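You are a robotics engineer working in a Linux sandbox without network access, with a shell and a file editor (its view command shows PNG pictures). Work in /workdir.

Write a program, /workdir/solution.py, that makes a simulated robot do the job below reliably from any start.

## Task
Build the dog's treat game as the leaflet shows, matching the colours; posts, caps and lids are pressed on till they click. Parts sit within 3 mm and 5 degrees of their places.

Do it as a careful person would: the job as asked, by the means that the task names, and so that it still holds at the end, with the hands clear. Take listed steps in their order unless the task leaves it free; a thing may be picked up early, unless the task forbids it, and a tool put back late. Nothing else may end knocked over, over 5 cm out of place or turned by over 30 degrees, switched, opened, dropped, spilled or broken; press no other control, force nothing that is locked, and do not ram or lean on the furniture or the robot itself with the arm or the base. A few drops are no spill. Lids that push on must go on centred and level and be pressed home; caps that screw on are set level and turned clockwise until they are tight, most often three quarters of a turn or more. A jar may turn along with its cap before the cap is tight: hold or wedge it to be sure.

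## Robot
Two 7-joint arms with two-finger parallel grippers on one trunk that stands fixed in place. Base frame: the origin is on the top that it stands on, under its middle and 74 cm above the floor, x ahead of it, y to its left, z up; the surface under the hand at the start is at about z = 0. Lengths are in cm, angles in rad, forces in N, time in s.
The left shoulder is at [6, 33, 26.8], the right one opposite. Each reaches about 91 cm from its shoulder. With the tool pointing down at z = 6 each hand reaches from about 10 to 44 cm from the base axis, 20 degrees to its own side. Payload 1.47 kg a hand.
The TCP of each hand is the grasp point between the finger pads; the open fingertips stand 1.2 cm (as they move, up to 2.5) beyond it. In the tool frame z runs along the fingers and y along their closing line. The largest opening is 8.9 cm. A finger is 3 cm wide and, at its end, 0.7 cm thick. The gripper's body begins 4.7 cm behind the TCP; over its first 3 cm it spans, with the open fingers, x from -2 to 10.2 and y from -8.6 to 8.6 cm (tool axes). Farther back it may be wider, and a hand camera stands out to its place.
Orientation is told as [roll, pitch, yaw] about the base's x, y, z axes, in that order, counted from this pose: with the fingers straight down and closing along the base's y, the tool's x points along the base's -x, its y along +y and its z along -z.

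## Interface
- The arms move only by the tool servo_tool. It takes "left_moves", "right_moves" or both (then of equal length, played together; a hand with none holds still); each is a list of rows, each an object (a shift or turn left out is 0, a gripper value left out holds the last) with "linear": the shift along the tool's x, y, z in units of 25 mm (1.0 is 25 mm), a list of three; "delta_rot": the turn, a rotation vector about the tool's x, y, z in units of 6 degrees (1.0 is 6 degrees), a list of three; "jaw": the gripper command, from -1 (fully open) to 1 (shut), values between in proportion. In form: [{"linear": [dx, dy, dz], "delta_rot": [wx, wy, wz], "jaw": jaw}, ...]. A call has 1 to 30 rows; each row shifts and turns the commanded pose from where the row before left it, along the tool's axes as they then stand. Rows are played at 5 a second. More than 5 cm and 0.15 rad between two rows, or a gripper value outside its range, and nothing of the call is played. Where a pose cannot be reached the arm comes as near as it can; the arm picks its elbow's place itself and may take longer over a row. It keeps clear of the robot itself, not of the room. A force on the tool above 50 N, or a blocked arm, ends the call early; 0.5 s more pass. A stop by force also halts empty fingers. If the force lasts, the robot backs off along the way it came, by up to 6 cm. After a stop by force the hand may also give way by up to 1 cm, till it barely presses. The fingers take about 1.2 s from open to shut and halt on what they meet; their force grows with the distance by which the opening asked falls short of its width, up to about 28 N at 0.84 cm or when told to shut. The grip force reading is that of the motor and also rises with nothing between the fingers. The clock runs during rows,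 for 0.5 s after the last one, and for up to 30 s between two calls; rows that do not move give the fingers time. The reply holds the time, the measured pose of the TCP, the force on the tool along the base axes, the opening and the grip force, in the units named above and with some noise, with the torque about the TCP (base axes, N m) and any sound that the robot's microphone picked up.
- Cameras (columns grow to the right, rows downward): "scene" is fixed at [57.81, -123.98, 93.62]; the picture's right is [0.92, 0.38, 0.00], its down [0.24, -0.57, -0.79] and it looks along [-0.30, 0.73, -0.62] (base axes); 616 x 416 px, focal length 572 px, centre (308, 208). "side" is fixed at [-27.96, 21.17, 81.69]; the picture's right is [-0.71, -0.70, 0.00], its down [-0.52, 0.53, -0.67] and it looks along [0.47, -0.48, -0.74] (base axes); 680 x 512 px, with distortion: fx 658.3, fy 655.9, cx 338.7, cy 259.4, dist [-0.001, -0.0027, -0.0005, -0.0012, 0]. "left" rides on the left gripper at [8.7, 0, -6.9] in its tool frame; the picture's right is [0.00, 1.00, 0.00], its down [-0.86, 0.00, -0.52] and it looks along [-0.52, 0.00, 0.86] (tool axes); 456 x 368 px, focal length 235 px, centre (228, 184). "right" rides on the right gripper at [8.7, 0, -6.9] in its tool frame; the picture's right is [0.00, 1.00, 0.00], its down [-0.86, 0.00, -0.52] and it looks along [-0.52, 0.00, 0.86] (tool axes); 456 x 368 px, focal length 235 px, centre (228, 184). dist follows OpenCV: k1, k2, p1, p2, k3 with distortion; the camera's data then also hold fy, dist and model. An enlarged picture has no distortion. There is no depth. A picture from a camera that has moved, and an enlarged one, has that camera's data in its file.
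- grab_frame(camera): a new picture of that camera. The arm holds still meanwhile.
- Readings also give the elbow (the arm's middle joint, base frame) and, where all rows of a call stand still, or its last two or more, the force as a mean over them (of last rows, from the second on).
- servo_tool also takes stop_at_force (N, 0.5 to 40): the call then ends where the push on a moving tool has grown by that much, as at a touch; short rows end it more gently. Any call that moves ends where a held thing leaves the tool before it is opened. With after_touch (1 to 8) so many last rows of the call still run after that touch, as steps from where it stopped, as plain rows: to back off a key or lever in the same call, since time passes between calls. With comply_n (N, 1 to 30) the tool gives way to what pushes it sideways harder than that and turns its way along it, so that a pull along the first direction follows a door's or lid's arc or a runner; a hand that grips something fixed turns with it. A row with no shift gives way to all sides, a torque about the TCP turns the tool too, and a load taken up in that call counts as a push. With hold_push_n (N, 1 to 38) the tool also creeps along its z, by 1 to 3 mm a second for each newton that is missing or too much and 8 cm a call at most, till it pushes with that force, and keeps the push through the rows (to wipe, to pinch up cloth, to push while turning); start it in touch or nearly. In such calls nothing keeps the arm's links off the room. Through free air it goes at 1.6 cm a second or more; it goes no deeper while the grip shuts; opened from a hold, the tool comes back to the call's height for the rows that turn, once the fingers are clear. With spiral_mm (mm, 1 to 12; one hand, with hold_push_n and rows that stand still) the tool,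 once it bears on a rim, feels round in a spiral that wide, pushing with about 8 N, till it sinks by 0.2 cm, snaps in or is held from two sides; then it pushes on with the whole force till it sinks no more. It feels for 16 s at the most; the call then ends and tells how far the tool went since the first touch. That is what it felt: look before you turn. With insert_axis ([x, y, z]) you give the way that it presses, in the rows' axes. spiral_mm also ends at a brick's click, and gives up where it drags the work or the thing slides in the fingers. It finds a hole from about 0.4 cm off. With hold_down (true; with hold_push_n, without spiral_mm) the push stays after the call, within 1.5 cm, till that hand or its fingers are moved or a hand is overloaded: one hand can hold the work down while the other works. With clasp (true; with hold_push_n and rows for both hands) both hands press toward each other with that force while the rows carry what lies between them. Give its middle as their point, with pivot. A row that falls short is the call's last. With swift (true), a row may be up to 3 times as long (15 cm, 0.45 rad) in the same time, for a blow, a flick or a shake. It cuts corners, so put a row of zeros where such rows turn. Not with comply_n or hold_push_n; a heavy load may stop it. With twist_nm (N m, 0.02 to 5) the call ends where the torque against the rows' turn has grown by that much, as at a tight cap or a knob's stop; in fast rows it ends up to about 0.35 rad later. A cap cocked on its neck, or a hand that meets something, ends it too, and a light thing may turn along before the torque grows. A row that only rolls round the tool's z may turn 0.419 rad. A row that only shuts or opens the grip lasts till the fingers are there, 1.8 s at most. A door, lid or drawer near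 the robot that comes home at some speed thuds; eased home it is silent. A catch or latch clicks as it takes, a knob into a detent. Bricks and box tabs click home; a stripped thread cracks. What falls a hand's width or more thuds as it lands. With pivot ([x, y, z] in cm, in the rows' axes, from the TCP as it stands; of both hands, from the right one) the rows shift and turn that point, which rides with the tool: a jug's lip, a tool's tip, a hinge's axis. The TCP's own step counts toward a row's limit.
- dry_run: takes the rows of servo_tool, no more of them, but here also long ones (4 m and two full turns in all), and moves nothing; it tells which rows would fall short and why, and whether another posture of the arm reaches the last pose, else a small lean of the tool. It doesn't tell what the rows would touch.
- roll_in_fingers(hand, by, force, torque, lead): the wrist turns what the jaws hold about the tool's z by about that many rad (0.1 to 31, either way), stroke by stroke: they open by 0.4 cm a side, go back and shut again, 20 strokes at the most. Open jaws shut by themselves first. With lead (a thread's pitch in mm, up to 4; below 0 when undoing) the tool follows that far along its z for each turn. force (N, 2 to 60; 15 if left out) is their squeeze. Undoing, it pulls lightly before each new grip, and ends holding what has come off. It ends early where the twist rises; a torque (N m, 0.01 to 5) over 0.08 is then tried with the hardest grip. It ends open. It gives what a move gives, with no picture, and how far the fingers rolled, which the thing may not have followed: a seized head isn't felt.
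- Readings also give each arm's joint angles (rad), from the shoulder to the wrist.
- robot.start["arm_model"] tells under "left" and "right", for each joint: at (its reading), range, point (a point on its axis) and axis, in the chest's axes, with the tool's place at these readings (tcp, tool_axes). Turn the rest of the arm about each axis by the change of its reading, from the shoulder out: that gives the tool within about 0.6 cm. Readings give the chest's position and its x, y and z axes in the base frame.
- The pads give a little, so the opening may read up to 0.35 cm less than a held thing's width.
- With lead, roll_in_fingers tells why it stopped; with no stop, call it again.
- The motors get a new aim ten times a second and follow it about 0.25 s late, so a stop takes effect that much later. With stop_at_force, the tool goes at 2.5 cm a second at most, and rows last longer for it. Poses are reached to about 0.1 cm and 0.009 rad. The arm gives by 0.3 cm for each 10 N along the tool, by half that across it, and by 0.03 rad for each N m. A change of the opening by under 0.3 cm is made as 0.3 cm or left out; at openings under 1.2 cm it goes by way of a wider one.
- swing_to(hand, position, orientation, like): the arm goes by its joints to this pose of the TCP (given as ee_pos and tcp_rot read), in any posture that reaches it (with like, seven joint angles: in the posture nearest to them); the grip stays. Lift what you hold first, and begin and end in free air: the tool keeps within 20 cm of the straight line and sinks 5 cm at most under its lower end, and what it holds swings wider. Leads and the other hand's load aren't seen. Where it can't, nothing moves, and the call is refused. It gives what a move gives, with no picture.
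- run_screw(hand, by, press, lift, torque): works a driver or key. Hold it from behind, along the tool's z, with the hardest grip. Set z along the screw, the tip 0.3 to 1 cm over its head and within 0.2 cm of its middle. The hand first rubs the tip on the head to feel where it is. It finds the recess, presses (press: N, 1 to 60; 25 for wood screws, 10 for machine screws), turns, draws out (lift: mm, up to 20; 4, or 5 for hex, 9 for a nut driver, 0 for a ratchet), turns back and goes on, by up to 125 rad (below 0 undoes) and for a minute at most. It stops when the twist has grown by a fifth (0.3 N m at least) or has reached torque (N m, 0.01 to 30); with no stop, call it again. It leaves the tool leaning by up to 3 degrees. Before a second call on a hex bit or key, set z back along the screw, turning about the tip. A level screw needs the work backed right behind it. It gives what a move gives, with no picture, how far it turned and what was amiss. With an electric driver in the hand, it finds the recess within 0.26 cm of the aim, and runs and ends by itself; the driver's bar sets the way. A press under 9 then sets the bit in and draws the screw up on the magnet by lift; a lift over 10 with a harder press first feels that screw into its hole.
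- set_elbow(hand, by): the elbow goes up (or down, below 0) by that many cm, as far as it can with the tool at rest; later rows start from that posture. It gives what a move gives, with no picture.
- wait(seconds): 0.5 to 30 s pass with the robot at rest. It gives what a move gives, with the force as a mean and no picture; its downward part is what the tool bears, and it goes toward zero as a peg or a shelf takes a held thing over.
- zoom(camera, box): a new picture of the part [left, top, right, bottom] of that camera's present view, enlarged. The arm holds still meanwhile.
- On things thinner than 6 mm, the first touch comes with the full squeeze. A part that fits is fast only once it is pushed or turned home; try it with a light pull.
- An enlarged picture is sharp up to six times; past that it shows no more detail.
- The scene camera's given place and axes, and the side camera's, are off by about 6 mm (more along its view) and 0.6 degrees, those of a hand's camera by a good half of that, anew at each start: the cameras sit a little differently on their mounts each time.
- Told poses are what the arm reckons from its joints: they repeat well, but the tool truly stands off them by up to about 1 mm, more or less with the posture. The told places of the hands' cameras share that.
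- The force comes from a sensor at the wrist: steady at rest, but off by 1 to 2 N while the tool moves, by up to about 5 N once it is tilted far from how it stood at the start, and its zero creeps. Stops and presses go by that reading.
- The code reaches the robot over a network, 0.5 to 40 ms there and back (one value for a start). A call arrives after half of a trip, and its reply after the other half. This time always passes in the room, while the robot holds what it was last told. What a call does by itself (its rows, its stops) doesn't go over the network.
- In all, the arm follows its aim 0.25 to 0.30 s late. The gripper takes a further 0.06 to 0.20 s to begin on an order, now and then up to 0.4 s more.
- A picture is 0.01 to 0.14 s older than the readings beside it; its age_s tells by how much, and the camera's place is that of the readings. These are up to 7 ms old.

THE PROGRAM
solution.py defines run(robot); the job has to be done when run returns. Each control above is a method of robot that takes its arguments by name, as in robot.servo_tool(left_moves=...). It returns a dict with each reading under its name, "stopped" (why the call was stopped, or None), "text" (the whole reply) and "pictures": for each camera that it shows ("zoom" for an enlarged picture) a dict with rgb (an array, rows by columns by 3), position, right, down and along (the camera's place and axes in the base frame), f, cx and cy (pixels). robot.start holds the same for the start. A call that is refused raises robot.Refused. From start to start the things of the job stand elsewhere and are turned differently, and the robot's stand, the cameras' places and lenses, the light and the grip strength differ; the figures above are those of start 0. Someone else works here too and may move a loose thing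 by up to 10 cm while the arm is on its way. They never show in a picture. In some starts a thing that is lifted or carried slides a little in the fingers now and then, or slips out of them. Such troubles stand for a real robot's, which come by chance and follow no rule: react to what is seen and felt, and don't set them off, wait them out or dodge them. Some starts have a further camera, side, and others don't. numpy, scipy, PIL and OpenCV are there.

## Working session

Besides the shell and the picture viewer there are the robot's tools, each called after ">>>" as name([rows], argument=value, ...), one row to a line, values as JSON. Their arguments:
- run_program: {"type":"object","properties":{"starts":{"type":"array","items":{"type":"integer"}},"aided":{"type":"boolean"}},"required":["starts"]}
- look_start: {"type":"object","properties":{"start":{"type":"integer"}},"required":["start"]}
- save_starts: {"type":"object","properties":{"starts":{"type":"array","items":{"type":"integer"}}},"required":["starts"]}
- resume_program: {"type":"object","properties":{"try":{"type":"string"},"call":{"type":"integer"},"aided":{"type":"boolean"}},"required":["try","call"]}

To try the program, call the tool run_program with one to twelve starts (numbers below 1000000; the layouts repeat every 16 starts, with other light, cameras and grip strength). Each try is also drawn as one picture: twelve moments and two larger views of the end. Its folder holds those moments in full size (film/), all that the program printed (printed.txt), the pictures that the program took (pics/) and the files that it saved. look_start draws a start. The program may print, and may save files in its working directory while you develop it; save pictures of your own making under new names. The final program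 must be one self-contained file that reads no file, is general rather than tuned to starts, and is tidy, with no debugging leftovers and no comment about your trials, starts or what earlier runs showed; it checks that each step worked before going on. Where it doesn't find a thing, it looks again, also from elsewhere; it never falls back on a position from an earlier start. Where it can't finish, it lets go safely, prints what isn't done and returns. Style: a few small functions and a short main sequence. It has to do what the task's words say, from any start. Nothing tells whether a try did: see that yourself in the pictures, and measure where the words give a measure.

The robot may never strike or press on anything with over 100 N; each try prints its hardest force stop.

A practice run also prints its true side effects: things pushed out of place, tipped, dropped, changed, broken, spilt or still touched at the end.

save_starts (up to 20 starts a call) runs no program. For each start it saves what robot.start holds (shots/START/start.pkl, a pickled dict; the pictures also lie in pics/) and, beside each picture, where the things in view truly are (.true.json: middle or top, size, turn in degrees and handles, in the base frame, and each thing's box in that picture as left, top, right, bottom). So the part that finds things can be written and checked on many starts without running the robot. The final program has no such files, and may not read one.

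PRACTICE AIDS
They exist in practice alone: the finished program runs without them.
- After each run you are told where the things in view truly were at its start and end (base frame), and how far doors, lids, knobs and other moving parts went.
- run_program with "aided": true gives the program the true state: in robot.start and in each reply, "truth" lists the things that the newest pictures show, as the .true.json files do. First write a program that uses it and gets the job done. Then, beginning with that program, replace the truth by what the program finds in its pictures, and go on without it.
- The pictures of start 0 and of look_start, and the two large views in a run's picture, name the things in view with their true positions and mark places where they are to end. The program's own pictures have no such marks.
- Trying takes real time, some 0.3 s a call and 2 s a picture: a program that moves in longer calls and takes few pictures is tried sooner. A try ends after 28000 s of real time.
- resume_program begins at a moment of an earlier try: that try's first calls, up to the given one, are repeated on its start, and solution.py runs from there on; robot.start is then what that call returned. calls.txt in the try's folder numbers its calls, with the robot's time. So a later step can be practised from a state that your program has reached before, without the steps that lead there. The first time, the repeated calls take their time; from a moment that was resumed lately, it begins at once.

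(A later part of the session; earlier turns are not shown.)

View /workdir/dev/a.png

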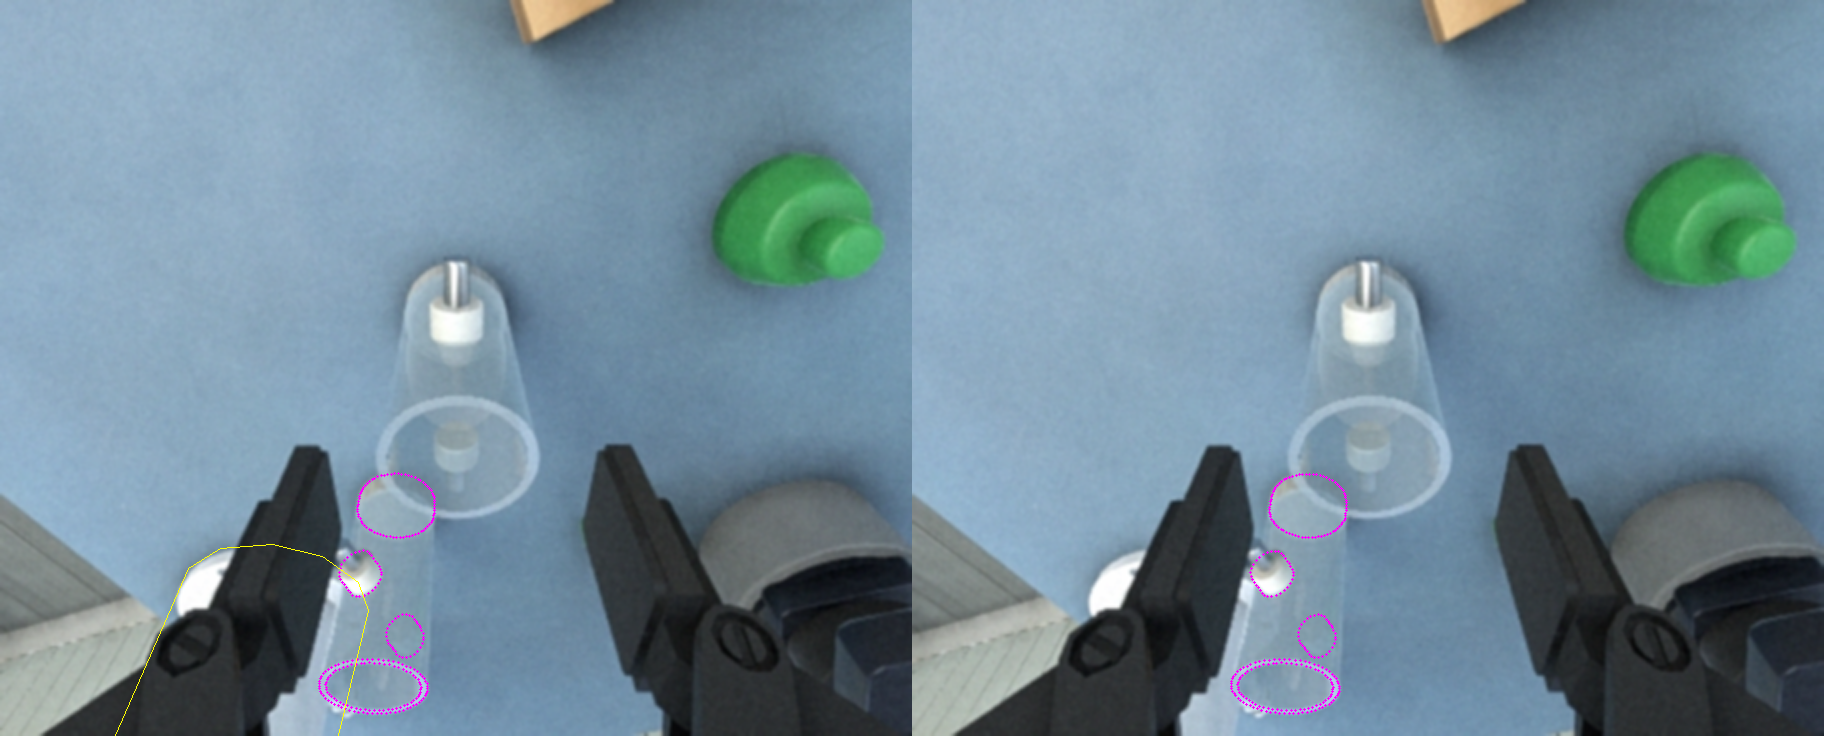

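```bash
cd /workdir && cp solution.py /tmp/solution_dev_x14.py && cp dev/final_v7.py solution.py && md5sum solution.py && ls && wc -l src/* && ls dev | head -100
```

```text
fc8e1073a5b752bcd7c6503510b058d5  solution.py
dev
pics
runs
shots
solution.py
src
src_old
src_v1
src_v2
src_v3
src_v4
src_v5
src_v6
src_v7
src_v8a
src_v8b
start0
   85 src/a_geometry.py
  198 src/b_kit.py
  286 src/c_vision.py
  192 src/d_arm.py
  210 src/e_bench.py
  183 src/f_plan.py
  344 src/g_steps.py
 1498 total
a.png
b.png
base.py
brief.sh
build.py
c1.py
c2.py
calls.py
debug.py
e1.py
e10.py
e11.py
e12.py
e13.py
e14.py
e15.py
e16.py
e17.py
e18.py
e19.py
e2.py
e3.py
e4.py
e5.py
e6.py
e7.py
e8.py
e9.py
final_v6.py
final_v7.py
fix0.npy
inhand.pkl
inhand_o.pkl
lg.sh
lib.py
m.png
m0.png
m1.png
m1.py
m2.png
m2.py
m3.png
m3.py
m4.py
m5.py
measure.py
mont.py
o1.txt
o_a.txt
o_b.txt
o_new.txt
o_old.txt
pics.py
s1.py
s2.py
sol_012.py
story.py
sub.py
summ.py
t1.py
t10.py
t11.py
t12.py
t13.py
t14.py
t15.py
t16.py
t17.py
t18.py
t19.py
t2.py
t20.py
t21.py
t22.py
t23.py
t24.py
t25.py
t26.py
t27.py
t28.py
t29.py
t3.py
t30.py
t31.py
t32.py
t4.py
t40.py
t41.py
t42.py
t43.py
t44.py
t45.py
t5.py
t6.py
t6v.py
t7.py
t8.py
t9.py
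util.py
vis0.py
```

```bash
cd /workdir && cat src/a_geometry.py src/b_kit.py
```

```text
"""Builds the dog's treat game: posts, tubes, caps, lids and cups, in the leaflet's order.

Lengths are in cm, angles in rad. A pose is a 4 x 4 matrix.
"""
from contextlib import suppress
from dataclasses import dataclass
from functools import lru_cache, partial
from itertools import product

import cv2
import numpy as np
from numpy.linalg import inv, norm
from scipy.optimize import least_squares
from scipy.spatial import ConvexHull
from scipy.spatial.transform import Rotation


# ---------------------------------------------------------------- geometry

def pose(position=(0, 0, 0), turn=(0, 0, 0)):
    """The pose with this position and this rotation vector."""
    T = np.eye(4)
    T[:3, :3], T[:3, 3] = Rotation.from_rotvec(turn).as_matrix(), position
    return T


def shift(x=0., y=0., z=0.):
    return pose((x, y, z))


def turn(x=0., y=0., z=0.):
    return pose(turn=(x, y, z))


def turn_of(T):
    return Rotation.from_matrix(T[:3, :3]).as_rotvec()


def heading_of(direction):
    return np.arctan2(direction[1], direction[0])


def moved(T, points):
    return np.asarray(points) @ T[:3, :3].T + T[:3, 3]


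def unlike(A, B):
    """How much two poses differ: 1 for 15 cm, or for 20 degrees."""
    return norm((A - B)[:3, 3]) / 15 + norm((A - B)[:3, :3]) / 0.5


def wrap(angle):
    return (angle + np.pi) % (2 * np.pi) - np.pi


def box(xs, ys, zs):
    return np.array(list(product(xs, ys, zs)), float)


def lathe(*rings, n=36):
    """Points on circles about z, each given as (radius, height)."""
    a = np.arange(n) * 2 * np.pi / n
    return np.vstack([np.c_[r * np.cos(a), r * np.sin(a), np.full(n, z)] for r, z in rings])


def faces_of(points):
    """The planes that bound the points' convex hull."""
    return np.unique(ConvexHull(points).equations.round(3), axis=0)


def outside(faces, points):
    """How far each point lies outside each plane."""
    return points @ faces[:, :3].T + faces[:, 3]


def hides(faces, eye, points):
    """Whether that convex solid is in the way from the eye to each point."""
    a, b = outside(faces, eye), outside(faces, points)
    crossing = a / (a - b + 1e-12)
    return np.where(a >= b, crossing, 0).max(1) < np.minimum(np.where(a < b, crossing, 1).min(1), 1)


def hand_pose(position, heading, tilt=0.):
    """Fingers down, the camera's side toward heading; tilt leans the fingers that way."""
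    return pose(position, (0, 0, heading)) @ turn(x=np.pi) @ turn(y=tilt)


# ---------------------------------------------------------------- the kit and the hand
# A part's frame has its origin in the middle of its foot, z up and x along its slot or pins.
# The board's x runs along the row of sockets.

SOCKETS = {'red': -9.6, 'yellow': 0., 'blue': 9.6}
SOCKET_ROW, WELL_ROW, BOARD_TOP = 4., -4.32, 2.7


@dataclass
class Kind:
    symmetry: int           # turns about z that leave it the same; 0 for a round one
    width: float = 0.       # between the fingers
    grip: float = 0.        # height down to which the fingertips take it
    seat: float = 0.        # height of its foot in the finished game
    depth: float = 0.       # how far it sinks from the first touch to there
    edge: float = 0.        # from its axis to the edge that goes in first; below 0 if it goes over its mate
    hover: float = 0.       # from this far above, the camera sees it and its place apart
    press_gap: float = 0.   # opening of the fingertips that press it home; 0 if it does not click
    most_tilt: float = 0.8  # of the hand that puts it in
    on_side: float = 90.    # its tilt, in degrees, when it has fallen over


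KINDS = {
    'board': Kind(1),
    'post': Kind(2, 3.0, 9.0, 0.9, 1.8, 2.12, 12., 1.3),
    'tube': Kind(2, 4.4, 6.6, 4.1, 2.65, 0., 7.5),
    'cap': Kind(4, 3.8, 0.25, 11.7, 1.2, -2.2, 6.5, 1.3, most_tilt=0.65),
    'lid': Kind(0, 5.0, 0.25, 13.05, 1.05, -2.25, 8.5, 2.2, most_tilt=0.35),
    'cup': Kind(0, 1.86, 3.3, 1.9, 0.8, 2.5, 11., most_tilt=0.95, on_side=115.),
}


@dataclass
class Piece:
    """A convex solid, or a hole in one, whose outline is looked for in the pictures."""
    corners: np.ndarray
    colour: str
    hole: bool = False
    shows: tuple = (True, False)    # whether it shows on a standing thing (True), on a lying one (False)


def square(half, *heights):
    return box((-half, half), (-half, half), heights)


def board_pieces(colour):
    pieces = [Piece(box((-14.5, 14.5), (-8.5, 8.5), (0.3, BOARD_TOP)), colour)]
    for name, x in SOCKETS.items():
        pieces += [Piece(square(half, BOARD_TOP) + (x, SOCKET_ROW, 0), name, hole)
                   for half, hole in ((2.2, False), (1.56, True))]
        pieces.append(Piece(lathe((2.63, BOARD_TOP)) + (x, WELL_ROW, 0), 'pale', hole=True))
    return pieces


def tube_pieces(colour):
    bosses = [moved(shift(z=6.5) @ turn(y=side * np.pi / 2), lathe((0.8, 2.15), (0.8, 3.1))) for side in (1, -1)]
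    return [Piece(lathe((2.2, 0), (2.2, 0.8)), colour), Piece(lathe((2.2, 0), (2.2, 10)), colour, shows=(False,)),
            Piece(lathe((1.93, 10)), colour, hole=True, shows=(True,)),
            *[Piece(corners, colour, shows=(True,)) for corners in (lathe((2.2, 10)), *bosses)]]


SHAPES = {
    'board': board_pieces,
    'post': lambda colour: [Piece(square(1.486, 0.01, 11.99), colour)],
    'tube': tube_pieces,
    'cap': lambda colour: [Piece(square(1.885, 0.01, 1.99), colour)],
    'lid': lambda colour: [Piece(lathe((2.5, 0), (2.5, 1.5)), colour)],
    'cup': lambda colour: [Piece(lathe((2.5, 0), (2.5, 1.2), (1.7, 3.1)), colour),
                           Piece(lathe((0.93, 3), (0.93, 4.6)), colour)],
}


def marks(name):
    """What the outline does not tell: a face's normal, points on a hollow in it and points beside them."""
    if name == 'post':
        cuts = [((0, 0, 1), box((-1.2, -0.9, 0.9, 1.2), [0], [12]))]
        cuts += [((x, 0, 0), box([1.5 * x], [0], (10.4, 10.8, 11.2, 11.6))) for x in (1, -1)]
        return [(normal, cut, cut + (0, 1, 0), cut - (0, 1, 0)) for normal, cut in cuts]
    if name == 'cap':
        ring = np.vstack([moved(turn(z=i * np.pi / 2), box([1], (-0.6, 0, 0.6), [0])) for i in range(4)])
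        return [((0, 0, -1), 1.3 * ring, 1.72 * ring)]
    return [((0, 0, -1), lathe((1.95, 0)), lathe((2.36, 0)))] if name == 'lid' else []


class Thing:
    def __init__(self, name, colour, place=None):
        self.name, self.colour, self.kind = name, colour, KINDS[name]
        self.pieces = SHAPES[name](colour)
        self.corners = np.vstack([piece.corners for piece in self.pieces])
        self.middle, self.height = (self.corners.min(0) + self.corners.max(0)) / 2, self.corners[:, 2].max()
        pins = box((-4.5, 4.5), (0,), (6.5,)) if name == 'tube' else self.corners[:0]
        self.faces = faces_of(np.vstack([self.corners, pins]))
        self.place = None if place is None else shift(*place, self.kind.seat)   # on the board
        self.local = self.base = None   # once it is built in, its base is the board and it moves with that
        self.taken_from = None          # its pose when it was last picked up
        self.presses, self.clicked, self.done = 0, False, False

    def __str__(self):
        return self.name if self.name in ('board', 'tube') else f'{self.colour} {self.name}'

    @property
    def pose(self):
        return self.base.pose @ self.local if self.base else self.local

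    @pose.setter
    def pose(self, T):
        self.local = inv(self.base.pose) @ T if self.base else T

    def rest_on(self, base):
        self.base, self.pose = base, self.pose

    def centre(self):
        return moved(self.pose, self.middle)

    def points(self):
        """Points all over it, where it now is."""
        return moved(self.pose, np.vstack([self.corners * (1, 1, share) for share in np.linspace(0, 1, 6)]))

    def upright(self):
        return self.pose[2, 2] > 0.9

    def lowest(self):
        return moved(self.pose, self.corners)[:, 2].min()

    def rests(self):
        """Poses in which it can lie on the table, with its middle over the origin."""
        tilts = (0, self.kind.on_side, 180)[:3 if self.name == 'cup' else 2]
        poses = [turn(x=np.radians(tilt)) @ shift(*-self.middle) for tilt in tilts]
        return [shift(z=-moved(T, self.corners)[:, 2].min()) @ T for T in poses]

    def lean(self):
        """The turn, in its own frame, that would lay it flat."""
        up = self.pose[2, :3]
        side = np.pi / 2 * round(heading_of(up) / (np.pi / 2)) if self.name in ('post', 'cap') else heading_of(up)
        ups = [moved(turn(z=side) @ turn(y=tilt), (0, 0, 1)) for tilt in np.radians((0, self.kind.on_side, 180))]
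        return np.cross(max(ups, key=up.dot), up)

    def settle(self, tolerance=0.12):
        """Lays it flat on the table or the board, if it is within that angle of lying so."""
        if norm(self.lean()) < tolerance:
            self.pose = self.pose @ shift(*self.middle) @ turn(*self.lean()) @ shift(*-self.middle)
        level = 0 if self.lowest() < 2 else BOARD_TOP
        if self.lowest() < level + 0.9:
            self.pose = shift(z=level - self.lowest()) @ self.pose

    def hull(self):
        return self.faces @ inv(self.pose)


def parts_in_order():
    sockets = [(colour, (x, SOCKET_ROW)) for colour, x in SOCKETS.items()]
    between = [(x / 2, SOCKET_ROW) for x in SOCKETS.values() if x]
    return ([Thing('post', *socket) for socket in sockets] + [Thing('tube', 'pale', place) for place in between]
            + [Thing('cap', *socket) for socket in sockets] + [Thing('lid', 'orange', place) for place in between]
            + [Thing('cup', 'green', (x, WELL_ROW)) for x in SOCKETS.values()])


def alike(part, T):
    """The poses in which the part would look the same as at T."""
    n = part.kind.symmetry or 48
    return [T @ turn(z=2 * np.pi * i / n) for i in range(n)]


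def tip_depth(gap):
    """How far the fingertips stand beyond the TCP."""
    return np.interp(gap, (1.8, 3.8, 5, 6.5, 8.9), (2.5, 2.4, 2.26, 1.97, 1.2))


def finger_boxes(gap):
    """The fingers as ranges of x, y and z in the tool's frame."""
    y, tip = gap / 2, tip_depth(gap)
    one = [((-1.5, 1.5), (y, y + 0.8), (tip - 1.7, tip)), ((-1.5, 1.5), (y, y + 1.9), (tip - 4.2, tip - 1.7)),
           ((-2, 2), (y, y + 4.2), (-8, tip - 4.7))]
    return one + [(xs, (-ys[1], -ys[0]), zs) for xs, ys, zs in one]


WRIST_POINTS = box((-4, 0, 4), np.linspace(-9.5, 9.5, 7), (-4, 0, 4))

# The robot's fixed body: the foot, plate and leaning pole of its trunk, and the columns of its arms.
BODY = [faces_of(points) for points in (
    lathe((5, 0), (5, 4.5), (3.5, 9), n=12), box((-14, 7.2), (-2.7, 2.7), (9, 10.4)),
    moved(shift(-0.8, 0, 10) @ turn(y=-0.22), lathe((1.6, 0), (1.6, 80), n=8)),
    *[lathe((6.4, 0), (4, 30), n=12) + (6, y, 0) for y in (33, -33)])]


def room_to_body(points):
    return min(outside(faces, points).max(1).min() for faces in BODY)


@lru_cache
def hand_points(gap):
    """Points that fill the fingers, the hand's body, its camera and the knuckles."""
    y = np.interp(gap, (0, 3, 8.9), (5.2, 6.6, 8.7))
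    body = [((-6.2, 4), (-6, 6), (-22, -7.7)), ((2, 10.2), (-2.2, 2.2), (-13, -4.7)), ((-1, 1), (-y, y), (-7, -4))]
    return np.vstack([box(*(np.linspace(a, b, min(5, int((b - a) / 0.9) + 2)) for a, b in ranges))
                      for ranges in finger_boxes(gap) + body])
```

```bash
cd /workdir && cat src/c_vision.py
```

```text
# ---------------------------------------------------------------- seeing

# Typical values of log(red / green) and log(blue / green).
COLOURS = {
    'grey': [(0, 0), (-0.07, 0.04), (0.04, -0.08), (-0.06, 0.2)],
    'table': [(-0.16, 0.09), (-0.24, 0.17)],
    'wood': [(0.14, -0.24), (0.21, -0.38), (0.28, -0.5)],
    'red': [(0.55, 0.02), (0.95, -0.1)],
    'orange': [(0.38, -0.33), (0.46, -0.62), (0.56, -0.95)],
    'yellow': [(0.11, -0.6), (0.16, -1.05)],
    'green': [(-0.45, -0.28), (-0.8, -0.52), (-0.3, -0.6)],
    'blue': [(-0.29, 0.38), (-0.58, 0.54)],
}
TABLE_HUE = np.array([-0.2, 0.12])


def hues_of(rgb):
    logs = np.log(cv2.GaussianBlur(np.float32(rgb), (0, 0), 0.7) + 6)
    return logs[..., ::2] - logs[..., 1:2]


def commonest_hue(rgb):
    """Of the hues that the table could have under a colour cast, the one that the picture shows most."""
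    counts = np.histogramdd((hues_of(rgb) - TABLE_HUE).reshape(-1, 2), 61, [(-0.305, 0.305)] * 2)[0]
    peak = np.unravel_index(cv2.GaussianBlur(counts, (0, 0), 2).argmax(), counts.shape)
    return TABLE_HUE + (np.array(peak) - 30) / 100


def colour_maps(rgb, table_hue):
    """For each colour, 1 where it shows. The table, which has about that hue, tells the camera's colour cast."""
    hues = hues_of(rgb)
    table = norm(hues - table_hue, axis=2) < 0.13
    a, b = np.moveaxis(hues + TABLE_HUE - (np.median(hues[table], 0) if table.mean() > 0.2 else table_hue), 2, 0)
    nearest = np.argmin([np.min([np.hypot(a - p, b - q) for p, q in typical], 0) for typical in COLOURS.values()], 0)
    return {name: np.float32(nearest == i) for i, name in enumerate(COLOURS)}


def camera_pose(picture):
    axes = np.array([picture['right'], picture['down'], picture['along']]).T
    return pose(picture['position'], Rotation.from_matrix(axes).as_rotvec())


def sample(image, uv):
    uv = np.float32(uv)
    flat = uv.reshape(-1, uv.shape[-2], 2)
    values = [cv2.remap(image, flat[i:i + 30000], None, cv2.INTER_LINEAR) for i in range(0, len(flat), 30000)]
    return np.concatenate(values).reshape(uv.shape[:-1] + image.shape[2:])


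class View:
    """A picture with its camera, and each pixel's colour by name."""

    def __init__(self, picture, arm=None):
        self.arm, self.told = arm, camera_pose(picture)
        self.f, self.centre = picture['f'], np.array([picture['cx'], picture['cy']]) - 0.5
        self.rgb = cv2.GaussianBlur(np.float32(picture['rgb']), (0, 0), 0.7)
        self.size = np.array(self.rgb.shape[1::-1])
        self.maps = colour_maps(picture['rgb'], np.median(arm.table_hues, 0) if arm else TABLE_HUE)
        self.maps['pale'] = np.log(self.rgb.min(2) + 10) / 0.3
        fingers = [moved(arm.pose, box(*ranges)) for ranges in finger_boxes(arm.gap + 0.2)] if arm else []
        self.fingers = [faces_of(corners) for corners in fingers]
        self.clear = np.ones(self.size[::-1], np.float32)   # 0 where the fingers hide the scene
        for corners in fingers and [*fingers, np.vstack(fingers[2::3])]:
            cv2.fillConvexPoly(self.clear, self.polygon(corners), 0)

    def camera(self):
        return self.told @ self.arm.mount_error if self.arm else self.told

    def project(self, points):
        q = moved(inv(self.camera()), points)
        return q[..., :2] / np.maximum(q[..., 2:], 0.5) * self.f + self.centre

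    def shows(self, uv, margin=3):
        return ((uv > margin) & (uv < self.size - 1 - margin)).all(-1)

    def sees(self, points):
        """The share of these points that is in the picture, and not behind the fingers or the robot's body."""
        hidden = np.any([hides(faces, self.told[:3, 3], points) for faces in BODY], 0)
        return np.mean(sample(self.clear, self.project(points)) * ~hidden)

    def scale(self, point):
        """Pixels for each cm at that point."""
        return self.f / norm(point - self.told[:3, 3])

    def polygon(self, points):
        return cv2.convexHull(np.int32(np.clip(self.project(points), -3e4, 3e4).round()))

    def paint(self, things):
        """For each pixel the number of the colour that these things should give it."""
        image, eye = np.zeros(self.size[::-1], np.uint8), self.told[:3, 3]
        for thing in sorted(things, key=lambda thing: (thing.name != 'board', -norm(thing.centre() - eye))):
            for piece in thing.pieces if thing.name != 'tube' else []:
                number = 0 if piece.hole else list(COLOURS).index(piece.colour)
                cv2.fillConvexPoly(image, self.polygon(moved(thing.pose, piece.corners)), number)
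        return image

    def outline(self, thing, others):
        """Yields each piece's colour, the points of its outline that should show, and their outward normals."""
        painted = self.paint([thing, *others])
        near = [other.hull() for other in others if norm(other.centre() - thing.centre()) < 30]
        for piece in [piece for piece in thing.pieces if (abs(thing.pose[2, 2]) > 0.7) in piece.shows]:
            uv = self.project(moved(thing.pose, piece.corners))
            order = cv2.convexHull(np.float32(uv), returnPoints=False)[:, 0]
            uv, corners = uv[order], piece.corners[np.r_[order, order[0]]]
            length = np.r_[0, np.cumsum(norm(np.diff(corners, axis=0), axis=1))]
            along = np.arange(0.1, length[-1], max(0.2, length[-1] / 150))
            points = np.column_stack([np.interp(along, length, c) for c in corners.T])
            way = (np.roll(uv, -1, 0) - uv)[np.searchsorted(length, along) - 1]
            normals = way[:, ::-1] * (1, -1) / (norm(way, axis=1)[:, None] + 1e-9) * (-1 if piece.hole else 1)
            placed = moved(thing.pose, points)
            uv = self.project(placed)
            keep = self.shows(uv, 5)
            for faces in self.fingers + BODY + near:
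                keep &= ~hides(faces, self.camera()[:3, 3], placed)
            if piece.colour != 'pale':
                beside = np.int32((uv + 3 * normals)[keep].round())
                keep[keep] = painted[beside[:, 1], beside[:, 0]] != list(COLOURS).index(piece.colour)
            if keep.any():
                yield piece.colour, points[keep], normals[keep]

    def edges(self, uv, normals, colour, reach):
        """Where that colour ends along each normal, within reach pixels, and whether it does."""
        steps = np.arange(-reach - 3, reach + 3.1, 0.5)
        rays = uv[:, None] + normals[:, None] * steps[:, None]
        values = sample(self.maps[colour], rays)
        drop = np.clip(values[:, :-6] - values[:, 6:], 0, None)
        best = np.argmax(np.minimum(drop, 1) * (1 - 0.5 * (steps[3:-3] / (reach + 2)) ** 2) + 0.01 * drop, 1)
        found = drop[np.arange(len(uv)), best] > (0.2 if colour == 'pale' else 0.45)
        rgb = sample(self.rgb, rays)
        contrast, at = norm(rgb[:, 2:] - rgb[:, :-2], axis=2) ** 3, steps[3:-3][best]
        for _ in range(2):
            weights = contrast * (abs(steps[1:-1] - at[:, None]) <= 1.6) + 1e-9
            at = weights @ steps[1:-1] / weights.sum(1)
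        return uv + normals * at[:, None], found & self.shows(uv + normals * at[:, None])

    def evidence(self, colour, known, around):
        """For each pixel: 1 where it speaks for a further thing of that colour, -1 where against."""
        maps = self.maps
        if colour == 'pale':
            scale, pale = self.scale(around), maps['pale']
            usual = cv2.medianBlur(np.uint8(pale * 12), min(int(12 * scale), 250) | 1) / np.float32(12)
            white = np.uint8(pale > np.median(pale[self.clear > 0]) + 1.2)
            _, labels, stats, _ = cv2.connectedComponentsWithStats(white)
            large = cv2.dilate(white * (stats[labels, cv2.CC_STAT_AREA] > 90 * scale ** 2), np.ones((5, 5)))
            paler = (pale - usual) * (maps['table'] + maps['grey']) * (1 - large)
            return np.clip(cv2.dilate(paler, np.ones((3, 3))) * 2 - 0.5, -0.5, 1) * self.clear
        votes = 1.2 * maps[colour] - 0.2 - 0.8 * (maps['table'] + (colour != 'wood') * maps['wood'])
        taken = np.uint8(self.paint(known) == list(COLOURS).index(colour))
        return votes * (cv2.dilate(taken, np.ones((5, 5))) == 0) * self.clear


# How far a thing may be off its expected pose: shifts along x, y and z, and turns about them.
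ON_TABLE = (1, 1, 0.05, 0.003, 0.003, 0.3)
ROUGHLY = (1, 1, 0.3, 0.05, 0.05, 0.3)
ANYHOW = (1.5, 1.5, 1.5, 0.3, 0.3, 0.3)
SEATED = (0.1, 0.1, 0.1, 0.015, 0.015, 0.03)
IN_HAND = (0.5, 0.1, 0.3, 0.01, 0.1, 0.015)
ROLLS_IN_HAND = (0.5, 0.1, 0.3, 0.015, 0.1, 0.15)


def at_rest(part):
    """The spread for a loose part; it is wider if the part leans on something."""
    return ROUGHLY if part.pose is not None and norm(part.lean()) > 0.1 else ON_TABLE


def fit(thing, views, others, spread, reach=0.6, axes=np.eye(4), riders=(), camera_spread=()):
    """Moves the thing till its outline lies on the edges seen; returns the share of it that does.

    The riders move along and count as a part of it. With camera_spread the error in the mounting
    of the views' camera is found too.
    """
    frame, spread = pose(thing.centre(), turn_of(axes)), np.r_[spread, camera_spread]
    start, x, share = inv(frame) @ thing.pose, np.zeros(len(spread)), 0.

    def misses(x):
        thing.pose = frame @ pose(x[:3], x[3:6]) @ start
        if camera_spread:
            views[0].arm.mount_error = pose(x[6:9], x[9:])
        return np.concatenate([((view.project(moved(member.pose, points)) - edges) * normals).sum(1)
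                               for view, member, points, normals, edges in seen]) / scales

    def residuals(x):
        miss, soft = misses(x), np.maximum(reach / 5, 0.4 / scales)
        tamed = np.sign(miss) * soft * np.sqrt(np.log1p((miss / soft) ** 2))
        return np.r_[tamed / np.maximum(0.015, 0.3 / scales) * np.sqrt(30 / len(miss)), x / spread]

    for reach in (reach, reach / 2, 0.2, 0.1):
        seen, scales, wanted = [], [], 0
        for view, member in product(views, (thing, *riders)):
            scale = view.scale(member.centre())
            rest = [other for other in (thing, *others) if other is not member]
            for colour, points, normals in view.outline(member, rest):
                uv = view.project(moved(member.pose, points))
                edges, found = view.edges(uv, normals, colour, max(2, round(reach * scale)))
                seen.append((view, member, points[found], normals[found], edges[found]))
                scales += [scale] * found.sum()
                wanted += len(points)
        if len(scales) < 12:
            return 0.
        scales = np.array(scales)
        x = least_squares(residuals, x, x_scale=spread, max_nfev=25, ftol=1e-4).x
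        share = np.sum(abs(misses(x)) < np.maximum(0.06, 1.2 / scales)) / wanted
    return share


def probes(thing, rest):
    """Groups of points on the thing: the colour that should show, the points, and how to sum them up."""
    if thing.name == 'tube':
        wall = lathe((2.07, 10), n=14) if abs(rest[2, 2]) > 0.7 else box((-1.4, 0, 1.4), [0], (2, 4, 6, 8, 9.4))
        pins = box((-3.8, -2.9, -2.4, 2.4, 2.9, 3.8), [0], [6.5])
        return [('pale', points, np.mean) for points in (wall, lathe((1.5, 0.5), n=8), pins)]
    groups = []
    for piece in thing.pieces:
        middle = piece.corners.mean(0)
        corners = piece.corners[::max(1, len(piece.corners) // 12)] - middle
        if piece.colour == thing.colour:
            points = np.vstack([middle + corners * size for size in (0.85, 0.55, 0.2)])
            groups += [(piece.colour, points, np.mean)] * (3 if thing.name == 'board' else 1)
        elif not piece.hole:
            groups.append((piece.colour, middle + lathe((1.2, 0), (1.9, 0), (2.6, 0), n=8), np.max))
    return groups


def search(thing, views, others, around, radius, rest=np.eye(4), heights=(0,), least=0.2):
    """Yields the likeliest poses of the thing lying like rest at one of these heights, best first."""
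    groups = probes(thing, rest)
    votes = [{colour: view.evidence(colour, others, around) for colour in {group[0] for group in groups}}
             for view in views]
    line = np.arange(-radius, radius, 1.2 if thing.name == 'board' else 0.5)
    places = box(line + around[0], line + around[1], heights)
    for other in others:
        places = places[outside(other.hull(), places + (0, 0, 1)).max(1) > 0.8]

    def scores(places, T, groups):
        total, weight = 0., 0.6
        for view, vote in zip(views, votes):
            for colour, points, sum_up in groups:
                uv = view.project(places[:, None] + moved(T, points))
                total += sum_up(sample(vote[colour], uv), 1) / len(groups)
                weight += sample(view.clear, uv).mean(1) / len(groups)
        return total / weight

    colour, points, _ = groups[0]
    if thing.name != 'tube' or abs(rest[2, 2]) < 0.7:
        points = points.mean(0) + (points - points.mean(0))[::2] * 0.4
    places = places[np.argsort(-scores(places, rest, [(colour, points, np.mean)]))[:500 * min(4, len(heights))]]
    symmetry = thing.kind.symmetry if abs(rest[2, 2]) > 0.7 else 1
    turns = [turn(z=yaw) @ rest for yaw in np.arange(0, 2 * np.pi / symmetry, np.pi / 18)] if symmetry else [rest]
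    table = np.array([scores(places, T, groups) for T in turns])
    least = max(least, 0.7 * table.max())
    log('   search', thing, table.max())  #D
    for _ in range(3):
        i, j = np.unravel_index(np.argmax(table), table.shape)
        if table[i, j] > least:
            yield pose(places[j]) @ turns[i]
        table[:, norm(places - places[j], axis=1) < 5] = 0


def fit_best(thing, starts, views, *arguments, **options):
    """Fits the thing from each of these poses and keeps the best, or the first if that is nearly as good."""
    results = [(0., 0., thing.pose)]
    for i, thing.pose in enumerate(starts):
        share = fit(thing, views, *arguments, **options)
        share *= min(1, max(view.sees(moved(thing.pose, thing.corners)) for view in views) / 0.6)
        results.append((share * (1 if i else 1.1), share, thing.pose))
    _, share, thing.pose = max(results, key=lambda result: result[0])
    return share


def orient(part, views):
    """Of the poses with the same outline, gives the part the one whose slot or hollow is seen where it should be."""
    def score(T):
        total = 0.
        for view, (normal, *points) in product(views, marks(part.name)):
            ray = view.told[:3, 3] - moved(T, points[0][0])
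            hollow, *beside = np.log(sample(view.rgb, view.project(moved(T, points))).max(2) + 10)
            total += (max(0, T[:3, :3] @ normal @ ray / norm(ray) - 0.1) * view.sees(moved(T, np.vstack(points)))
                      * (min(np.median(abs((hollow - beside).sum(0))), 0.3) - 0.08))
        return total

    flip = shift(z=part.height) @ turn(x=np.pi)
    poses = [part.pose @ T for T in (np.eye(4), turn(z=np.pi / 2), flip, flip @ turn(z=np.pi / 2))]
    log('orient', part, np.array([score(T) for T in poses]))  #D
    part.pose = max(poses[:4 if part.name == 'post' else 3], key=lambda T: score(T) + 0.007 * (T is poses[0]))
```

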